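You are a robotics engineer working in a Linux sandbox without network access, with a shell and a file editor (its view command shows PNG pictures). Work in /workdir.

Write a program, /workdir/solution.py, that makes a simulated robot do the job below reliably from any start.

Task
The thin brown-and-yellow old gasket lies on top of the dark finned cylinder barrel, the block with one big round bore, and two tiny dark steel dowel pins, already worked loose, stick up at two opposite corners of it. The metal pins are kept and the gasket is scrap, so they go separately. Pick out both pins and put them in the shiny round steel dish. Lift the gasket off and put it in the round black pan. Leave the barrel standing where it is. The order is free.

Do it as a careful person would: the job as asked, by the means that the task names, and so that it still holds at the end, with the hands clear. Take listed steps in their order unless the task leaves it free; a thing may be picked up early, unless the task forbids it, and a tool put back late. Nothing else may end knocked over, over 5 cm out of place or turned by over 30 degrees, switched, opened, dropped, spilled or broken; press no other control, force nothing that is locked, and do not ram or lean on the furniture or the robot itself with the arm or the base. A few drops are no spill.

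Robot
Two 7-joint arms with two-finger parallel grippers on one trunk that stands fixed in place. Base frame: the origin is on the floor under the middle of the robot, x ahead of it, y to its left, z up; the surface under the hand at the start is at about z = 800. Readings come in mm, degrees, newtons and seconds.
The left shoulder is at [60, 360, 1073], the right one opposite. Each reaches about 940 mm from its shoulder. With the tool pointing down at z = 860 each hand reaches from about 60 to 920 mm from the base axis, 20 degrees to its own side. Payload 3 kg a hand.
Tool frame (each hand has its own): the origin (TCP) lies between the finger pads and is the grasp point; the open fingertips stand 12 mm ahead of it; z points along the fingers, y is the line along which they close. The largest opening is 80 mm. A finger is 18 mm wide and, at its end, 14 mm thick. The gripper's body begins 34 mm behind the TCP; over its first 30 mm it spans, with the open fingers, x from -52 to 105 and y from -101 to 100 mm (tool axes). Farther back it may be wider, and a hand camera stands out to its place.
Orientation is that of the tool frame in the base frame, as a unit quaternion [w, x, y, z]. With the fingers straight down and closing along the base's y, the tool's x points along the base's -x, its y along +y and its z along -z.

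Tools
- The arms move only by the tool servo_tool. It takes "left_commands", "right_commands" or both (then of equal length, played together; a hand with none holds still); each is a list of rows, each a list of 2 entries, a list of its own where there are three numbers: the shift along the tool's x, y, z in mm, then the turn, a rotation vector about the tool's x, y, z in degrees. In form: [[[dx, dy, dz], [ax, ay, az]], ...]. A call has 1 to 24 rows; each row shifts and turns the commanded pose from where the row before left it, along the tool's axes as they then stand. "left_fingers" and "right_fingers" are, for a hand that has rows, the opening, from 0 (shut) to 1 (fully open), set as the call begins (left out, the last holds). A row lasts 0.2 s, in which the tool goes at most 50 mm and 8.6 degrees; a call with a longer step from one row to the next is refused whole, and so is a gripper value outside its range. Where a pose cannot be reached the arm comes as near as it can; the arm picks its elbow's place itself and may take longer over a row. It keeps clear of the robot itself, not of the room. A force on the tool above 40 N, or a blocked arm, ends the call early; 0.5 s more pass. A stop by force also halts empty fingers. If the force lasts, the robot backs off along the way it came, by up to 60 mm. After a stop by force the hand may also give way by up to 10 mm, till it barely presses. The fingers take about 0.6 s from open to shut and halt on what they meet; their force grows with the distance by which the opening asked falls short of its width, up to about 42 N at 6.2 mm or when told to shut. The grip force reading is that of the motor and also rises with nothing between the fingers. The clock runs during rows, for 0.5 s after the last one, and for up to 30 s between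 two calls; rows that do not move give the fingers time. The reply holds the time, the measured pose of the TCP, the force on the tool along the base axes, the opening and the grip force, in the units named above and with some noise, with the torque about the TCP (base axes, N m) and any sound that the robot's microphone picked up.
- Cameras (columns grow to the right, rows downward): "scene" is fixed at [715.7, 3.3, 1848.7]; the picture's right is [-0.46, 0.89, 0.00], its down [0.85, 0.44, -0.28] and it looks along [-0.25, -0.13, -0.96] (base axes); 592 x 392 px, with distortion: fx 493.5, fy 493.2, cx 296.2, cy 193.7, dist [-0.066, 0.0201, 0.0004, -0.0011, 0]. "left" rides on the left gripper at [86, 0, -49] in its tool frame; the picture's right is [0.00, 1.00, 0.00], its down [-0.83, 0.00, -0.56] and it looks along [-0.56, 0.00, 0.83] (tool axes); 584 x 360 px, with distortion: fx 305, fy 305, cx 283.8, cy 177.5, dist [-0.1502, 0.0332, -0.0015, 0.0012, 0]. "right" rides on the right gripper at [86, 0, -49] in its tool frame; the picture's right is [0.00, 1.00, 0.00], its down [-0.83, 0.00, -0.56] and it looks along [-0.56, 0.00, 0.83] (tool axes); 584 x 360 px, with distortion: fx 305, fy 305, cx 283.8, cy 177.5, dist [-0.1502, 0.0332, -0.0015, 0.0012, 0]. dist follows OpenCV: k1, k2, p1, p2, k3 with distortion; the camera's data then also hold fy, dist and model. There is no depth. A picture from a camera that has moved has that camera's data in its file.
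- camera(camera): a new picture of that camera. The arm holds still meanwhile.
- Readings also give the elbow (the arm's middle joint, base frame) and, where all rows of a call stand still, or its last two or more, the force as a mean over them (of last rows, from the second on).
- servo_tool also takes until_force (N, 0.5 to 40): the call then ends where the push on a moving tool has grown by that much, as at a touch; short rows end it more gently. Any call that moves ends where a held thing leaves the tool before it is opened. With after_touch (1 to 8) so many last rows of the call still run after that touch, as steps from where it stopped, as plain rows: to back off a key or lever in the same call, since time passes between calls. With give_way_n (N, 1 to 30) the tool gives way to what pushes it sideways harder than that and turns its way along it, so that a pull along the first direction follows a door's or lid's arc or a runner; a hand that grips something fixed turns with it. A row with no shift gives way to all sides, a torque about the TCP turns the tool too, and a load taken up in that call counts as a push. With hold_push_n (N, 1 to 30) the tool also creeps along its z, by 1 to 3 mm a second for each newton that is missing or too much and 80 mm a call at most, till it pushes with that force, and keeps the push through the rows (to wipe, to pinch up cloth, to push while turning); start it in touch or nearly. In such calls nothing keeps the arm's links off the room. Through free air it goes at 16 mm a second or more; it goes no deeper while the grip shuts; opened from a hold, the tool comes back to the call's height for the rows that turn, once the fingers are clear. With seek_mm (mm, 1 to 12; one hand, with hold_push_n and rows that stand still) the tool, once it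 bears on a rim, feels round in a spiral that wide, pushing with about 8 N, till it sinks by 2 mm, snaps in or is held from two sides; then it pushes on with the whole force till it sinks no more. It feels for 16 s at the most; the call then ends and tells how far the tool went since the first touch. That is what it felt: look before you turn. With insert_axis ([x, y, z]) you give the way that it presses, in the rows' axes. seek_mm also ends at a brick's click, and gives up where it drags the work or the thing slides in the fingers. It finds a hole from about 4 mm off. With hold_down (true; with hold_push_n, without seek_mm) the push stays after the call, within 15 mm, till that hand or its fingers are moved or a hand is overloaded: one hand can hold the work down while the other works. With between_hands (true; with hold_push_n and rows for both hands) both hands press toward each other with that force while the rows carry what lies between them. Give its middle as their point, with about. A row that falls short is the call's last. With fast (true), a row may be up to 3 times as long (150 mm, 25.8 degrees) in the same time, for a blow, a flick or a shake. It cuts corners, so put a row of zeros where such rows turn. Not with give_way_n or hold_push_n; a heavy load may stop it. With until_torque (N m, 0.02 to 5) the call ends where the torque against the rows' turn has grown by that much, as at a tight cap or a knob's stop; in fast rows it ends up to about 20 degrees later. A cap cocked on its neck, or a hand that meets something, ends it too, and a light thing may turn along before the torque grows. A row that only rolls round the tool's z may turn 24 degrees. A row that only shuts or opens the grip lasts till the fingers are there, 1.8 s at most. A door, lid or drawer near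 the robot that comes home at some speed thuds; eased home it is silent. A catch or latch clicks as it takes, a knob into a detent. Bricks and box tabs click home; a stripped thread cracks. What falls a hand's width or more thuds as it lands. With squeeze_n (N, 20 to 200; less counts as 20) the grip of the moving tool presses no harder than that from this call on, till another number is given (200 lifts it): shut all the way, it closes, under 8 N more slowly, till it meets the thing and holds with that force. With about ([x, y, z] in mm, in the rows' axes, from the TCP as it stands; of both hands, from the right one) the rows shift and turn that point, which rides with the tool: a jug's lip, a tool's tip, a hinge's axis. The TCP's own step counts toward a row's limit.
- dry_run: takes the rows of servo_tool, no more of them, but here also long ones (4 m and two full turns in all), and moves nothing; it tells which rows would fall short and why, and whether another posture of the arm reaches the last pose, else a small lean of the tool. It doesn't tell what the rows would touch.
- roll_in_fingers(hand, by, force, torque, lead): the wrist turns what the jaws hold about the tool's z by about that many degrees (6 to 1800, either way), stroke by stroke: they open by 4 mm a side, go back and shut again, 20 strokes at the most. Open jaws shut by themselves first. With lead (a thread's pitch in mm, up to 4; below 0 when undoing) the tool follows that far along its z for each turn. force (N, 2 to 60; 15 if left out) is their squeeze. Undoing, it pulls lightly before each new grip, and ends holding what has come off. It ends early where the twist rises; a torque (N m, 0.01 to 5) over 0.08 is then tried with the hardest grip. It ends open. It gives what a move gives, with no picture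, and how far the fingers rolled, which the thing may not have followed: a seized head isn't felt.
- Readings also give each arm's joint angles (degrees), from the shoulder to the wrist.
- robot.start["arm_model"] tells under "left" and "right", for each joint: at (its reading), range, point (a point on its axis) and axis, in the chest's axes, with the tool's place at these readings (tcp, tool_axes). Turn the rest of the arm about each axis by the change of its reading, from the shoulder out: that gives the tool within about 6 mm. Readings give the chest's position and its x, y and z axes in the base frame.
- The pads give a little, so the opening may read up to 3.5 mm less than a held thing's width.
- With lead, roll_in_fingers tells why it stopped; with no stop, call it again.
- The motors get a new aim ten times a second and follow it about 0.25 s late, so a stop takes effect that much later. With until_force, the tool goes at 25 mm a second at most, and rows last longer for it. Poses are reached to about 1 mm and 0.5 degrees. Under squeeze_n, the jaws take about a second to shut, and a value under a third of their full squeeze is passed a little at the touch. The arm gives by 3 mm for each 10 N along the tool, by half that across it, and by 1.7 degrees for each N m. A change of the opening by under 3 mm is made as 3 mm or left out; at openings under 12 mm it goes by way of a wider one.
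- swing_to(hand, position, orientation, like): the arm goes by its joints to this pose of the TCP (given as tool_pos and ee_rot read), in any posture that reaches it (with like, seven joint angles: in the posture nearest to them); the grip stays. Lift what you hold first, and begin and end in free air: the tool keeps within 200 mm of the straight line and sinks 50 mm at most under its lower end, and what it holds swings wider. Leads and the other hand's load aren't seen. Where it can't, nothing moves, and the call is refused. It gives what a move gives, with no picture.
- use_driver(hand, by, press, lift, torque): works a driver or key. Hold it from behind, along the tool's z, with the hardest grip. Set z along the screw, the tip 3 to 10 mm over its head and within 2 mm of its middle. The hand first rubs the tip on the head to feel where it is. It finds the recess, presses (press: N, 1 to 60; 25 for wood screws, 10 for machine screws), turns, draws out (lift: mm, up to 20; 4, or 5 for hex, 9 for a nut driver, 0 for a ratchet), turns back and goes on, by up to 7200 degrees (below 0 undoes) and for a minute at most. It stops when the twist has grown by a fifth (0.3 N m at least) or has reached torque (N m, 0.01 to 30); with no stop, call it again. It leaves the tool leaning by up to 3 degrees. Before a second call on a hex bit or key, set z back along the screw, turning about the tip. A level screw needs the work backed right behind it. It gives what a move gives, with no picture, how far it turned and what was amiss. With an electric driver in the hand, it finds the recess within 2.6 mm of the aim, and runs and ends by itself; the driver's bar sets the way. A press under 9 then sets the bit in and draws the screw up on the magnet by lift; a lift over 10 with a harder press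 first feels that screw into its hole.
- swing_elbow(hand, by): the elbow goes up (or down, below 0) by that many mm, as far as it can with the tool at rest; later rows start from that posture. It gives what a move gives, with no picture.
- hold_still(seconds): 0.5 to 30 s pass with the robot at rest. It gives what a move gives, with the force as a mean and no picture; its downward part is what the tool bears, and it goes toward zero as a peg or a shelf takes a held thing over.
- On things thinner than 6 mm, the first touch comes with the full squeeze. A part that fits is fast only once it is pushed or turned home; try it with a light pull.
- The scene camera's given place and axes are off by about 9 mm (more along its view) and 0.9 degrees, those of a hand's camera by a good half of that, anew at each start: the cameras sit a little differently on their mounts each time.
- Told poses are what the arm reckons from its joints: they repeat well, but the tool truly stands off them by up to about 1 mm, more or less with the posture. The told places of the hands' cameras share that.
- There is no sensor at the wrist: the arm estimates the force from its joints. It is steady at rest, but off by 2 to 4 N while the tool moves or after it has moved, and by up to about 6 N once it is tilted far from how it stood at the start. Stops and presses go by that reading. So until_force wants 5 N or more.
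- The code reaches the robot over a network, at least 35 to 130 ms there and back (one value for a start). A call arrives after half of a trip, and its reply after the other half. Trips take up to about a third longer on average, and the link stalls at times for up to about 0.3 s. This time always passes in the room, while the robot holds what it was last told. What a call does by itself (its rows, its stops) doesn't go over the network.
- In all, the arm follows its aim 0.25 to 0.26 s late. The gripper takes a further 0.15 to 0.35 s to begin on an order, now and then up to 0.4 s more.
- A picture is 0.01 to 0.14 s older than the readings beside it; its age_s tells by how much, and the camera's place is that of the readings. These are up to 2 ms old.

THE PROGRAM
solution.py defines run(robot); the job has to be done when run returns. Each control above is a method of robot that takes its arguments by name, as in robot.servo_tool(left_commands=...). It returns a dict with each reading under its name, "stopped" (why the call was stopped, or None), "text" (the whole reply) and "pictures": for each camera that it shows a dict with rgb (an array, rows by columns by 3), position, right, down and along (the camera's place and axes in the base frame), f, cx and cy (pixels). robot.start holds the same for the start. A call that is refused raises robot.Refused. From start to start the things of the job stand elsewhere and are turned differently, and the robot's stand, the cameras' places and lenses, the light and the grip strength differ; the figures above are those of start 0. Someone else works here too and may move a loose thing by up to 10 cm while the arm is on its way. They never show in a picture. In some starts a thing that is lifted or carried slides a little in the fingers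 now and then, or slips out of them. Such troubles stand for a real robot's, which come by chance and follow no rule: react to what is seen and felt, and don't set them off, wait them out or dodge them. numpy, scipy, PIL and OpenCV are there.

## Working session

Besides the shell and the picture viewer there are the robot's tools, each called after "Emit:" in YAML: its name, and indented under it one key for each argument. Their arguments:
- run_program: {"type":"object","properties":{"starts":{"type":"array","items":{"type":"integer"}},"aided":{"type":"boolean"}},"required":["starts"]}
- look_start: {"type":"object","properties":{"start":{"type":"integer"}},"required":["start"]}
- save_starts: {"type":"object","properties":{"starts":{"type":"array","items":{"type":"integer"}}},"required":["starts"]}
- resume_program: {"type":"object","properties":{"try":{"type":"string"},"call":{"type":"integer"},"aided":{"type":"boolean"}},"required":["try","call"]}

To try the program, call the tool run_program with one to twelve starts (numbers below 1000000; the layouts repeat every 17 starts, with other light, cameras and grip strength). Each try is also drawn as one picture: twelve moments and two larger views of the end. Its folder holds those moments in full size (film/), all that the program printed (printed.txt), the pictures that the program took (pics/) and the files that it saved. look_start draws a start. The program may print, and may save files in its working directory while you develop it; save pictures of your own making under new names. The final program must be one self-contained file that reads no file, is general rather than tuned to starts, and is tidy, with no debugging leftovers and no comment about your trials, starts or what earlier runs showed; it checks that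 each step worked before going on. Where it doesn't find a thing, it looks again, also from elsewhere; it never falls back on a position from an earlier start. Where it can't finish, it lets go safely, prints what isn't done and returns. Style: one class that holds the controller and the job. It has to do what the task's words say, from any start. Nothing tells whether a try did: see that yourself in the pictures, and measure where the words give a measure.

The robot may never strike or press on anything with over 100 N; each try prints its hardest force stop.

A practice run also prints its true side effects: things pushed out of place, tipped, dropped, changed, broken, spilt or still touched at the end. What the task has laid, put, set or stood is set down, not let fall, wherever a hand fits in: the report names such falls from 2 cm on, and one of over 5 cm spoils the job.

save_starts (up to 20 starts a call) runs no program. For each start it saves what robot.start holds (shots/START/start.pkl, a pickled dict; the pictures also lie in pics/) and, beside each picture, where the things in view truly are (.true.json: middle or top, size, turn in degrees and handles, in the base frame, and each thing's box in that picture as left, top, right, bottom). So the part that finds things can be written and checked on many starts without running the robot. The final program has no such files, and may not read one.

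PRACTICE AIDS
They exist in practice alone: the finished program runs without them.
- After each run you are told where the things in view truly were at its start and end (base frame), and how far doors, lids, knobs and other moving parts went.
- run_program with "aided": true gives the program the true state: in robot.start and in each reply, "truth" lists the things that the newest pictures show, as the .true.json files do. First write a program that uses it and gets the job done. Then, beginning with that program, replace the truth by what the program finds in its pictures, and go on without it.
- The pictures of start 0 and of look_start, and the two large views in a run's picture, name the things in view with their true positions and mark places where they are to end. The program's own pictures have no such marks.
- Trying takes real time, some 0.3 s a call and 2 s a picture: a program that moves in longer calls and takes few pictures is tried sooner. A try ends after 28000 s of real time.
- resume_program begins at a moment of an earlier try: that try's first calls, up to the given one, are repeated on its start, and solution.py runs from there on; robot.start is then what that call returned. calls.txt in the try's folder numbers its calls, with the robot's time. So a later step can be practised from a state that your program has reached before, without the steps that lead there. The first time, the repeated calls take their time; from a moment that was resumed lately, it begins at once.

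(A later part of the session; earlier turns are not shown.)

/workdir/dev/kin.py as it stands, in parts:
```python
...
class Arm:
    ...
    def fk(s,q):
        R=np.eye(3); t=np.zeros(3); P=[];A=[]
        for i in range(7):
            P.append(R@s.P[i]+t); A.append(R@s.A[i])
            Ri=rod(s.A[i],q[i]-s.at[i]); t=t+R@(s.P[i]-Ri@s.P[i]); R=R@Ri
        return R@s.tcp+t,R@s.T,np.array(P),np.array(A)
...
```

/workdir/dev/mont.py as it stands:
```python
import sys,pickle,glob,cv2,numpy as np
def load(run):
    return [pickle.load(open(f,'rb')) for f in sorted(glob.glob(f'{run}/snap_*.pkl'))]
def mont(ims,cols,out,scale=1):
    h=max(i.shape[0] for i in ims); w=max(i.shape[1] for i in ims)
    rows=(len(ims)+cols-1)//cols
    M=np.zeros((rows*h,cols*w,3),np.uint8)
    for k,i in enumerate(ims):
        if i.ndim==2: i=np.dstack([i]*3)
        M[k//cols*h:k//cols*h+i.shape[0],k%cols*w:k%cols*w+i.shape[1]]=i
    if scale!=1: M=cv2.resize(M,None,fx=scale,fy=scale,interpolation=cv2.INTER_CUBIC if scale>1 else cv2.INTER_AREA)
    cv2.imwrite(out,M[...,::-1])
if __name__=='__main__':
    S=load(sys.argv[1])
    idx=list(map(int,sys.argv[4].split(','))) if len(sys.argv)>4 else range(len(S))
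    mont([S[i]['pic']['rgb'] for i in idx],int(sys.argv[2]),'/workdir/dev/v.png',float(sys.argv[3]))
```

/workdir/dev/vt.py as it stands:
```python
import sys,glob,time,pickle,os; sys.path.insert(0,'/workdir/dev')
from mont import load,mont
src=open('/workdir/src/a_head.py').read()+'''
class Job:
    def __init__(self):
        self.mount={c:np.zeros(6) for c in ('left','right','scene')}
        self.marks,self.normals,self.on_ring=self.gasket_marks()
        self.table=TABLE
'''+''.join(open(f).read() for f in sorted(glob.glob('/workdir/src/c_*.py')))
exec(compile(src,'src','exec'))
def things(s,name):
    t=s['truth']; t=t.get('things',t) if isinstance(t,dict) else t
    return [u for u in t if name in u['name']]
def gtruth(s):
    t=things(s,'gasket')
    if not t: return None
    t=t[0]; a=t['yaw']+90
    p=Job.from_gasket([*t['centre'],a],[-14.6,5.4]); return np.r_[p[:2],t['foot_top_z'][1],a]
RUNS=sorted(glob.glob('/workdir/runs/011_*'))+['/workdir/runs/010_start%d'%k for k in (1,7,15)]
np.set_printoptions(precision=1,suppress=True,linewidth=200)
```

View /workdir/start0/pics/000_scene.png

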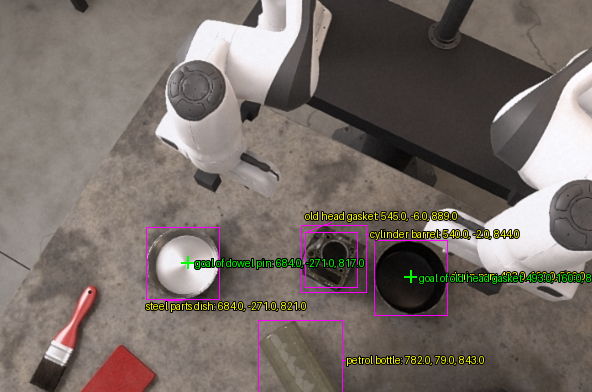

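```bash
cd /workdir; python3 - <<'E'
import sys; sys.path.insert(0,'dev')
from mont import *
ims=[pickle.load(open(f'shots/{k}/start.pkl','rb'))['pictures']['scene']['rgb'] for k in range(1,17)]
mont(ims,4,'dev/v.png',0.66)
for k in range(17):
    p=pickle.load(open(f'shots/{k}/start.pkl','rb'))
    s=p['pictures']['scene']
    print(k,np.round(s['position']),np.round(s['along'],2),s['f'],s['rgb'].shape,p['left_tool_pos'],p['right_tool_pos'],p['chest position'])
E
cat dev/v1.py dev/v4.py
```

```text
0 [ 716.    3. 1849.] [-0.25 -0.13 -0.96] 493.5 (392, 592, 3) [491.2, 199.6, 1137.1] [525.0, -225.4, 1071.0] [-0.0, 0.1, 1073.0]
1 [1203. -547. 1167.] [-0.83  0.49 -0.26] 484.1 (392, 592, 3) [655.9, 215.9, 1101.3] [533.9, -315.8, 1143.5] [0.1, -0.0, 1073.0]
2 [ 758. -133. 1867.] [-0.25  0.15 -0.96] 321.6 (392, 592, 3) [515.1, 329.5, 1172.6] [636.1, -224.8, 1159.8] [-0.0, -0.2, 1073.0]
3 [1171. -155. 1501.] [-0.77  0.11 -0.63] 489.3 (392, 592, 3) [623.6, 227.7, 1170.3] [471.7, -284.8, 1159.4] [-0.0, 0.0, 1073.1]
4 [ 867. -218. 2178.] [-0.31  0.18 -0.94] 455.8 (392, 592, 3) [559.1, 272.3, 1148.4] [478.7, -217.6, 1126.5] [-0.0, 0.0, 1073.0]
5 [ 507.  551. 2280.] [-0.04 -0.35 -0.94] 438.7 (392, 592, 3) [588.1, 265.6, 1088.2] [542.7, -308.2, 1170.0] [-0.0, 0.0, 1072.9]
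6 [ 688.  -52. 1971.] [-0.13 -0.06 -0.99] 474.4 (392, 592, 3) [573.2, 149.5, 1073.4] [532.0, -255.9, 1099.3] [0.0, -0.0, 1073.0]
7 [1079.   23. 1526.] [-0.74 -0.09 -0.67] 493.5 (392, 592, 3) [511.2, 227.2, 1078.6] [540.8, -327.0, 1072.6] [0.0, 0.1, 1073.1]
8 [ 605.  -53. 1963.] [-0.11  0.08 -0.99] 321.4 (392, 592, 3) [542.5, 265.7, 1144.8] [583.4, -225.3, 1165.1] [0.2, 0.2, 1072.9]
9 [ 887.   23. 1946.] [-0.31 -0.08 -0.95] 493.1 (392, 592, 3) [521.0, 210.7, 1148.6] [505.3, -240.2, 1162.1] [-0.1, -0.2, 1072.9]
10 [1378. -269. 1293.] [-0.89  0.12 -0.43] 493.5 (392, 592, 3) [517.0, 137.9, 1072.0] [488.5, -338.0, 1117.7] [0.1, -0.0, 1073.1]
11 [ 874.  -14. 1864.] [-0.36 -0.05 -0.93] 481.1 (392, 592, 3) [466.2, 221.5, 1149.2] [582.0, -252.2, 1089.4] [0.0, -0.0, 1073.1]
12 [ 994. -184. 1488.] [-0.74  0.22 -0.63] 493.5 (392, 592, 3) [459.6, 241.9, 1112.7] [616.6, -224.1, 1162.1] [-0.1, 0.0, 1073.1]
13 [ 371. -392. 2272.] [-0.01  0.24 -0.97] 447.6 (392, 592, 3) [514.8, 222.0, 1132.2] [595.0, -291.4, 1129.8] [0.1, -0.1, 1073.0]
14 [  44.  -82. 2228.] [ 0.34  0.05 -0.94] 493.5 (392, 592, 3) [534.3, 230.8, 1141.6] [488.7, -178.5, 1103.9] [-0.1, -0.0, 1073.1]
15 [ 923.  260. 1575.] [-0.6  -0.32 -0.74] 456.9 (392, 592, 3) [498.0, 204.1, 1173.4] [609.8, -193.7, 1111.9] [-0.0, -0.0, 1073.2]
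16 [ 461.  177. 1932.] [-0.05 -0.11 -0.99] 288.3 (392, 592, 3) [495.7, 267.1, 1130.5] [674.6, -179.3, 1079.2] [0.2, -0.1, 1073.0]
from vt import *
M={}
for r in RUNS:
    S=load(r); J=Job(); out=[]
    t0=time.time()
    for s in S[:2]:
        f=J.find_gasket(J.prepare(s['pic'],s['cam']),(600,0),889,400,12)
        out.append('none' if f[0] is None else '%.2f %s'%(f[1],(f[0]-gtruth(S[2]))[[0,1]].round()))
    t1=time.time()
    for cam in ('right','left'):
        C=[s for s in S if s['tag']=='cal' and s['cam']==cam]; g=gtruth(C[0])
        P=[J.prepare(s['pic'],cam) for s in C]; F=[J.find_gasket(p,g,889,30,12) for p in P]
        out.append(' '.join('%.2f'%f[1] for f in F))
        pose,q=J.calibrate([p for p,f in zip(P,F) if f[1]>.5],[f for f in F if f[1]>.5])
        out.append('%s %.2f'%(pose-g,q))
    M[r]=dict(J.mount)
    print(r[-3:],' | '.join(out),'%.1f %.1f'%(t1-t0,time.time()-t1))
pickle.dump(M,open('mounts.pkl','wb'))
print(np.array([np.r_[m['left'],m['right']] for m in M.values()]).std(0))
from vt import *
M=pickle.load(open('mounts.pkl','rb'))
def rep(J,S,mid,z,half,lab):
    P=[J.prepare(s['pic'],s['cam']) for s in S]
    T={tuple(t['centre']):t for s in S for t in things(s,'dowel') if abs(t['foot_top_z'][0]-z)<3}
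    F=J.find_pins(P,mid,z,half); o=[];bad=[]
    for sc,ft,tn in F:
        d=[(np.linalg.norm(ft[:2]-c[:2]),t) for c,t in T.items()]
        d=min(d,key=lambda x:x[0]) if d else (99,None)
        if d[0]<6: o.append('%s%s %.2f e%.1f'%('S' if tn is None else 'L','' if (tn is None)==(d[1]['tilt']<45) else '!!',sc,d[0]))
        else: bad.append('%s%.2f@%d'%('S' if tn is None else 'L',sc,min(d[0],999)))
    return f"{lab} {len(o)}/{len(T)} {', '.join(o)} x {' '.join(bad[:2])}"
if __name__=='__main__':
  for r in sorted(glob.glob('/workdir/runs/015_*')):
    S=load(r); J=Job(); g=gtruth(S[1])
    P=[J.prepare(s['pic'],'right') for s in S[1:4]]; F=[J.find_gasket(p,g,889,30,12) for p in P]
    pose,q=J.calibrate(P,F); M[r]=dict(J.mount)
    mid=np.mean([t['centre'] for t in things(S[5],'dowel') if t['centre'][2]>700],0)
    t0=time.time()
    print(r[-3:],(pose-g).round(1),'|',rep(J,S[1:4],pose,pose[2],65,'G'),'|',rep(J,S[5:8],mid,800,90,'T3'),'|',rep(J,S[4:5],mid,800,130,'T1'),'%.1f'%(time.time()-t0))
  pickle.dump(M,open('mounts.pkl','wb'))
  for r in RUNS:
    S=load(r); J=Job(); J.mount=M[r]
    C=[s for s in S if s['tag']=='cal' and s['cam']=='right']; g=gtruth(C[0])
    D=[s for s in S if s['tag']=='dishpins']
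    c=np.array(things(D[-1],'parts dish')[0]['centre'])
    print(r[-3:],rep(J,C[1:],g,889,65,'G'),'|',rep(J,D[-2:],c,814,62,'D2'),'|',rep(J,D[-1:],c,814,62,'D1'))
```

View /workdir/dev/v.png

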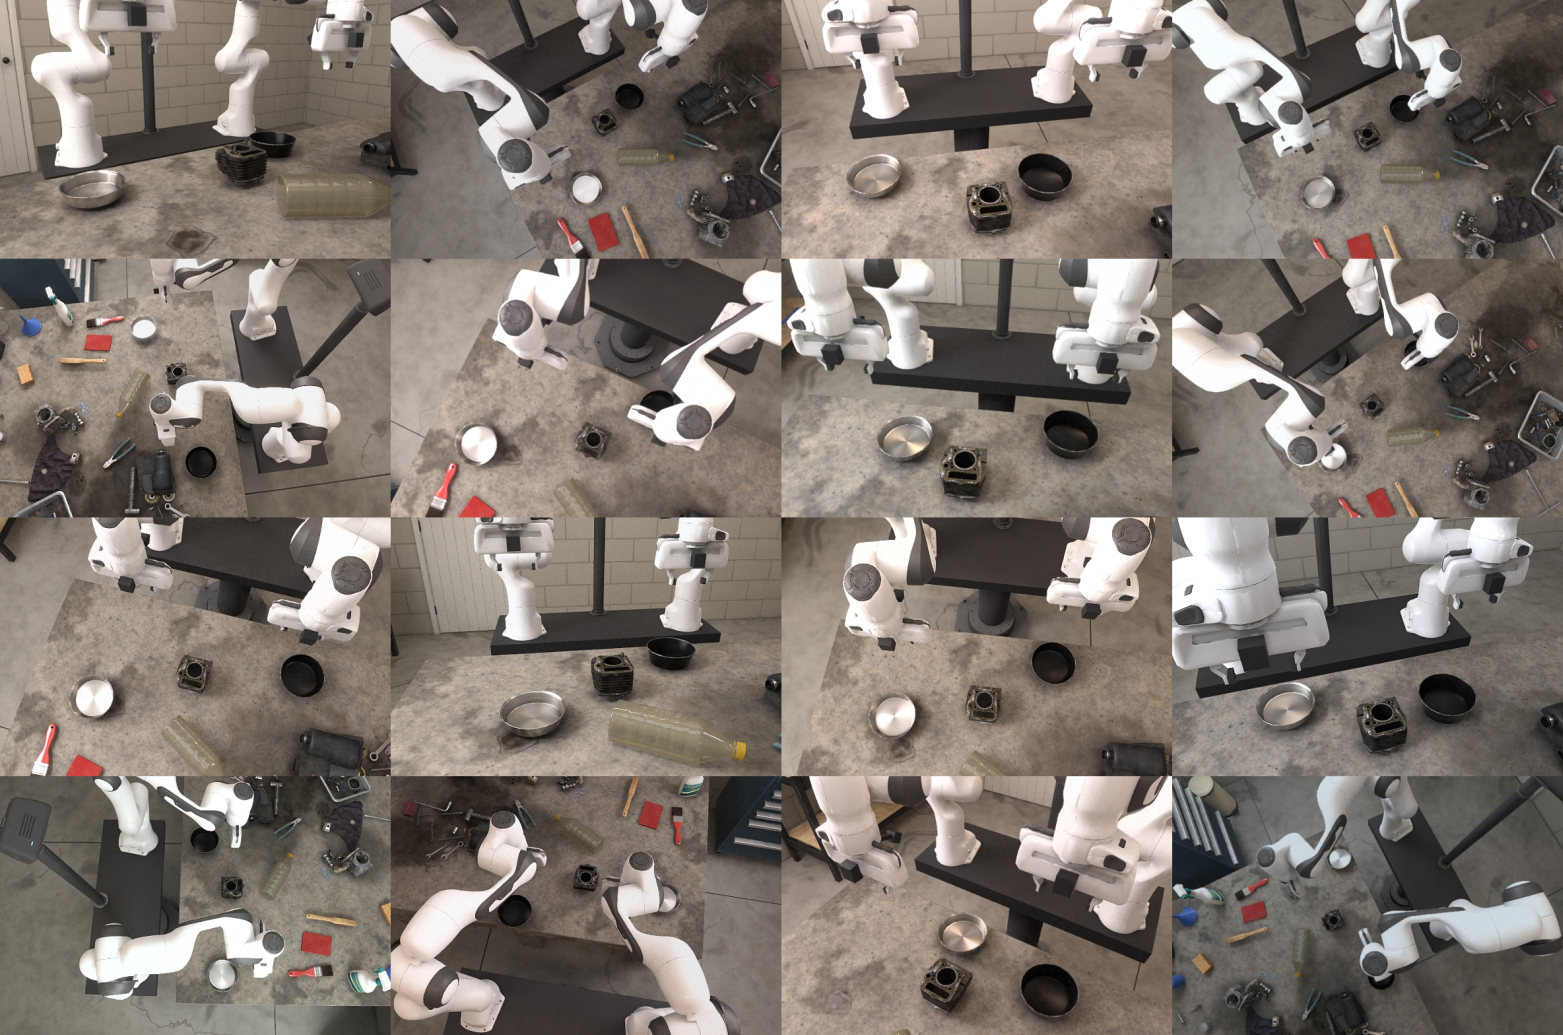

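```bash
cd /workdir; grep -ho "[0-9.]* [a-zA-Z][^0-9]* t [0-9]" runs/011_start*/printed.txt | sed 's/^[0-9.]* //; s/ t [0-9]//' | sort | uniq -c | head; grep -h "drag\|^go.* 82[0-9]\.\]\|touch" runs/011_start8/printed.txt | head -12; cat dev/e10.py | head -50; ls runs/011_start8 | head -50 | tr '\n' ' '; ls runs/011_start8/pics | head -4; head -c 700 runs/011_start8/calls.txt; cat runs/011_start8/pics/$(ls runs/011_start8/pics | grep json | tail -1); cd dev; python3 -c "
from kin import *
np.set_printoptions(precision=2,suppress=True)
q=np.radians([45,20,-10,125,-120,35,55])
for h in ('left','right'): print(Arm(h).fk(q)[:2])
"
```

```text
    612 None
     64 hand): the force on the tool changed by as much as was asked; the commanded pose now lies on the row's line, as far along as the tool got
      4 hand): the held thing left the tool; the commanded pose is now the measured one
drag 31.0 [574.0, -0.8, 901.7] [4.6, 0.1, 9.6] None
drag 9.0 [575.1, -1.3, 901.8] [3.5, -0.4, 9.4] None
drag 4.0 [575.7, -0.9, 901.6] [3.2, -1.4, 8.9] None
def run(robot):
    d = Dev(robot); h='left'
    print(robot.start['left_joint angles'], robot.start['left_elbow'])
    R = side(0,30)
    p,R0=d.pose(h)
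    print(robot.dry_run(left_commands=d.rows(p,R0,np.array([471,124,893.1]),R,4))['text'][:400])
    o=d.go(h,[471,124,893.1],R,step=4,until_force=6)
    print(o['text'][:900])
    if abs(o['left_tool_pos'][0]-471)>3:
        o=d.go(h,[471,124,893.1],R,step=4,until_force=6)
        print(o['text'][:300])
calls.txt film film.png pics printed.txt snap_000.pkl snap_001.pkl snap_002.pkl snap_003.pkl snap_004.pkl snap_005.pkl snap_006.pkl snap_007.pkl snap_008.pkl snap_009.pkl snap_010.pkl snap_011.pkl snap_012.pkl snap_013.pkl snap_014.pkl snap_015.pkl snap_016.pkl snap_017.pkl snap_018.pkl snap_019.pkl snap_020.pkl snap_021.pkl snap_022.pkl snap_023.pkl snap_024.pkl snap_025.pkl snap_026.pkl snap_027.pkl snap_028.pkl snap_029.pkl snap_030.pkl snap_031.pkl snap_032.pkl solution.py 000_left.json
000_left.png
000_right.json
000_right.png
1 1.5 s servo_tool
2 2.9 s servo_tool
3 3.0 s camera
4 3.0 s camera
5 4.8 s servo_tool
6 6.8 s servo_tool
7 7.6 s servo_tool
8 7.7 s camera
9 9.3 s servo_tool
10 10.1 s servo_tool
11 10.2 s camera
12 13.1 s servo_tool
13 13.9 s servo_tool
14 14.0 s camera
15 16.0 s servo_tool
16 16.8 s servo_tool
17 16.9 s camera
18 18.2 s servo_tool
19 18.2 s camera
20 19.1 s servo_tool
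21 20.2 s servo_tool
22 22.8 s servo_tool
23 24.4 s servo_tool
24 27.6 s servo_tool
25 28.9 s servo_tool
26 30.3 s servo_tool
27 31.1 s servo_tool
28 31.1 s camera
29 32.1 s servo_tool
30 32.9 s servo_tool
31 33.0 s camera
32 35.0 s servo_tool
33 35.8 s servo_tool
34 35.8 s camera
35 38.1 s servo_tool
36 38.2 s camera
37 39.{"position": [475.0, 417.5, 1039.9], "right": [0.8644, 0.5029, 0.0068], "down": [0.4857, -0.8382, 0.2479], "along": [0.1304, -0.211, -0.9687], "f": 305.0, "cx": 283.8, "cy": 177.5, "fy": 305.0, "dist": [-0.1502, 0.0332, -0.0015, 0.0012, 0], "model": "radial", "age_s": 0.024}(array([592.93,  40.01, 913.27]), array([[ 0.01,  0.47,  0.88],
       [ 1.  , -0.04,  0.02],
       [ 0.04,  0.88, -0.47]]))
(array([592.88, -40.14, 913.29]), array([[ 0.01, -0.47,  0.88],
       [-1.  , -0.04, -0.02],
       [ 0.04, -0.88, -0.47]]))
```

```bash
cd /workdir; for s in 010_start1 011_start8 011_start14; do echo == $s; grep -n -B4 "LOST" runs/$s/printed.txt | cut -c1-220; done; cat dev/k3.py | head -30
```

```text
== 010_start1
== 011_start8
17-   * dowel pin [([565.0, 30.0, 896.0], 0), ([595.0, -30.0, 919.0], 0)]
18-go right [595. -30. 925.] err [ 0.  -0.1  0.3] rot 0.27 F [0.7, 1.1, -0.4] w 7.2 36.2 None t 24.4 []
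19-   * dowel pin [([565.0, 30.0, 896.0], 0), ([655.0, -299.0, 818.0], 90)]
20-go right [ 671. -324.  930.] err [-0.5  0.4  0.5] rot 0.12 F [1.0, -0.4, -0.1] w 2.7 0.1 stopped in row 13 (right hand): the held thing left the tool; the commanded pose is now the measured one t 27.6 []
21:LOST PIN
--
35-   * dowel pin [([655.0, -299.0, 818.0], 90), ([692.0, -324.0, 917.0], 0)]
36-go right [ 691. -324.  925.] err [ 0.7 -0.2  0.1] rot 0.41 F [-0.5, 1.2, 0.0] w 7.2 24.4 None t 48.6 []
37-   * dowel pin [([655.0, -299.0, 818.0], 90), ([692.0, -325.0, 821.0], 0)]
38-go right [ 691. -324.  835.] err [ 0.1  0.  26.1] rot 0.25 F [0.9, 1.2, 0.3] w 1.8 0.1 stopped in row 3 (right hand): the held thing left the tool; the commanded pose is now the measured one t 49.8 []
39:LOST PIN
== 011_start14
17-   * dowel pin [([615.0, 30.0, 896.0], 0), ([644.0, -30.0, 919.0], 0)]
18-go right [645. -30. 925.] err [0.  0.  0.4] rot 0.42 F [0.3, -0.7, 0.9] w 7.3 34.1 None t 26.2 []
19-   * dowel pin [([615.0, 30.0, 896.0], 0), ([617.0, -341.0, 821.0], 0)]
20-go right [ 614. -366.  930.] err [-0.5  0.2  0.4] rot 0.35 F [-0.2, 0.3, 0.3] w 2.5 0.0 stopped in row 14 (right hand): the held thing left the tool; the commanded pose is now the measured one t 29.8 []
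21:LOST PIN
--
30-   * dowel pin [([614.0, 30.0, 918.0], 0), ([617.0, -341.0, 821.0], 0)]
31-go right [615.  30. 925.] err [-0.3 -0.4 -0.3] rot 0.18 F [0.9, -0.9, 0.1] w 7.3 34.3 None t 47.4 []
32-   * dowel pin [([616.0, -174.0, 812.0], 0), ([617.0, -341.0, 821.0], 0)]
33-go right [ 614. -366.  930.] err [  0.  152.6  -2.6] rot 13.32 F [0.5, 0.6, 1.3] w 2.5 0.1 stopped in row 10 (right hand): the held thing left the tool; the commanded pose is now the measured one t 50.1 []
34:LOST PIN
from kin import *
def lp(t,d,yaw,pitch):
    R=down(yaw,pitch); cam=np.array(t,float)-d*(R@np.array([-0.5623,0,0.8269])); return cam-R@np.array([86,0,-49.]),R
for h in ('left','right'):
    A=Arm(h)
    for t in ((480,48,889),(680,-50,889),(630,-100,889),(530,100,889)):
        out=[]
        for pitch in (0,25):
          o=[]
          for yaw in (-90,-45,0,45,90,135,180):
            q=A.at.copy()
            for k in (.33,.66,1): q,m,e=A.ik(*lp(t,160,yaw*k,pitch*k),q)
            o.append(f'{yaw}:{int(m)}/{int(np.degrees(q[6]))}')
          out.append(' '.join(o))
        print(h,t[:2],' || '.join(out))
```

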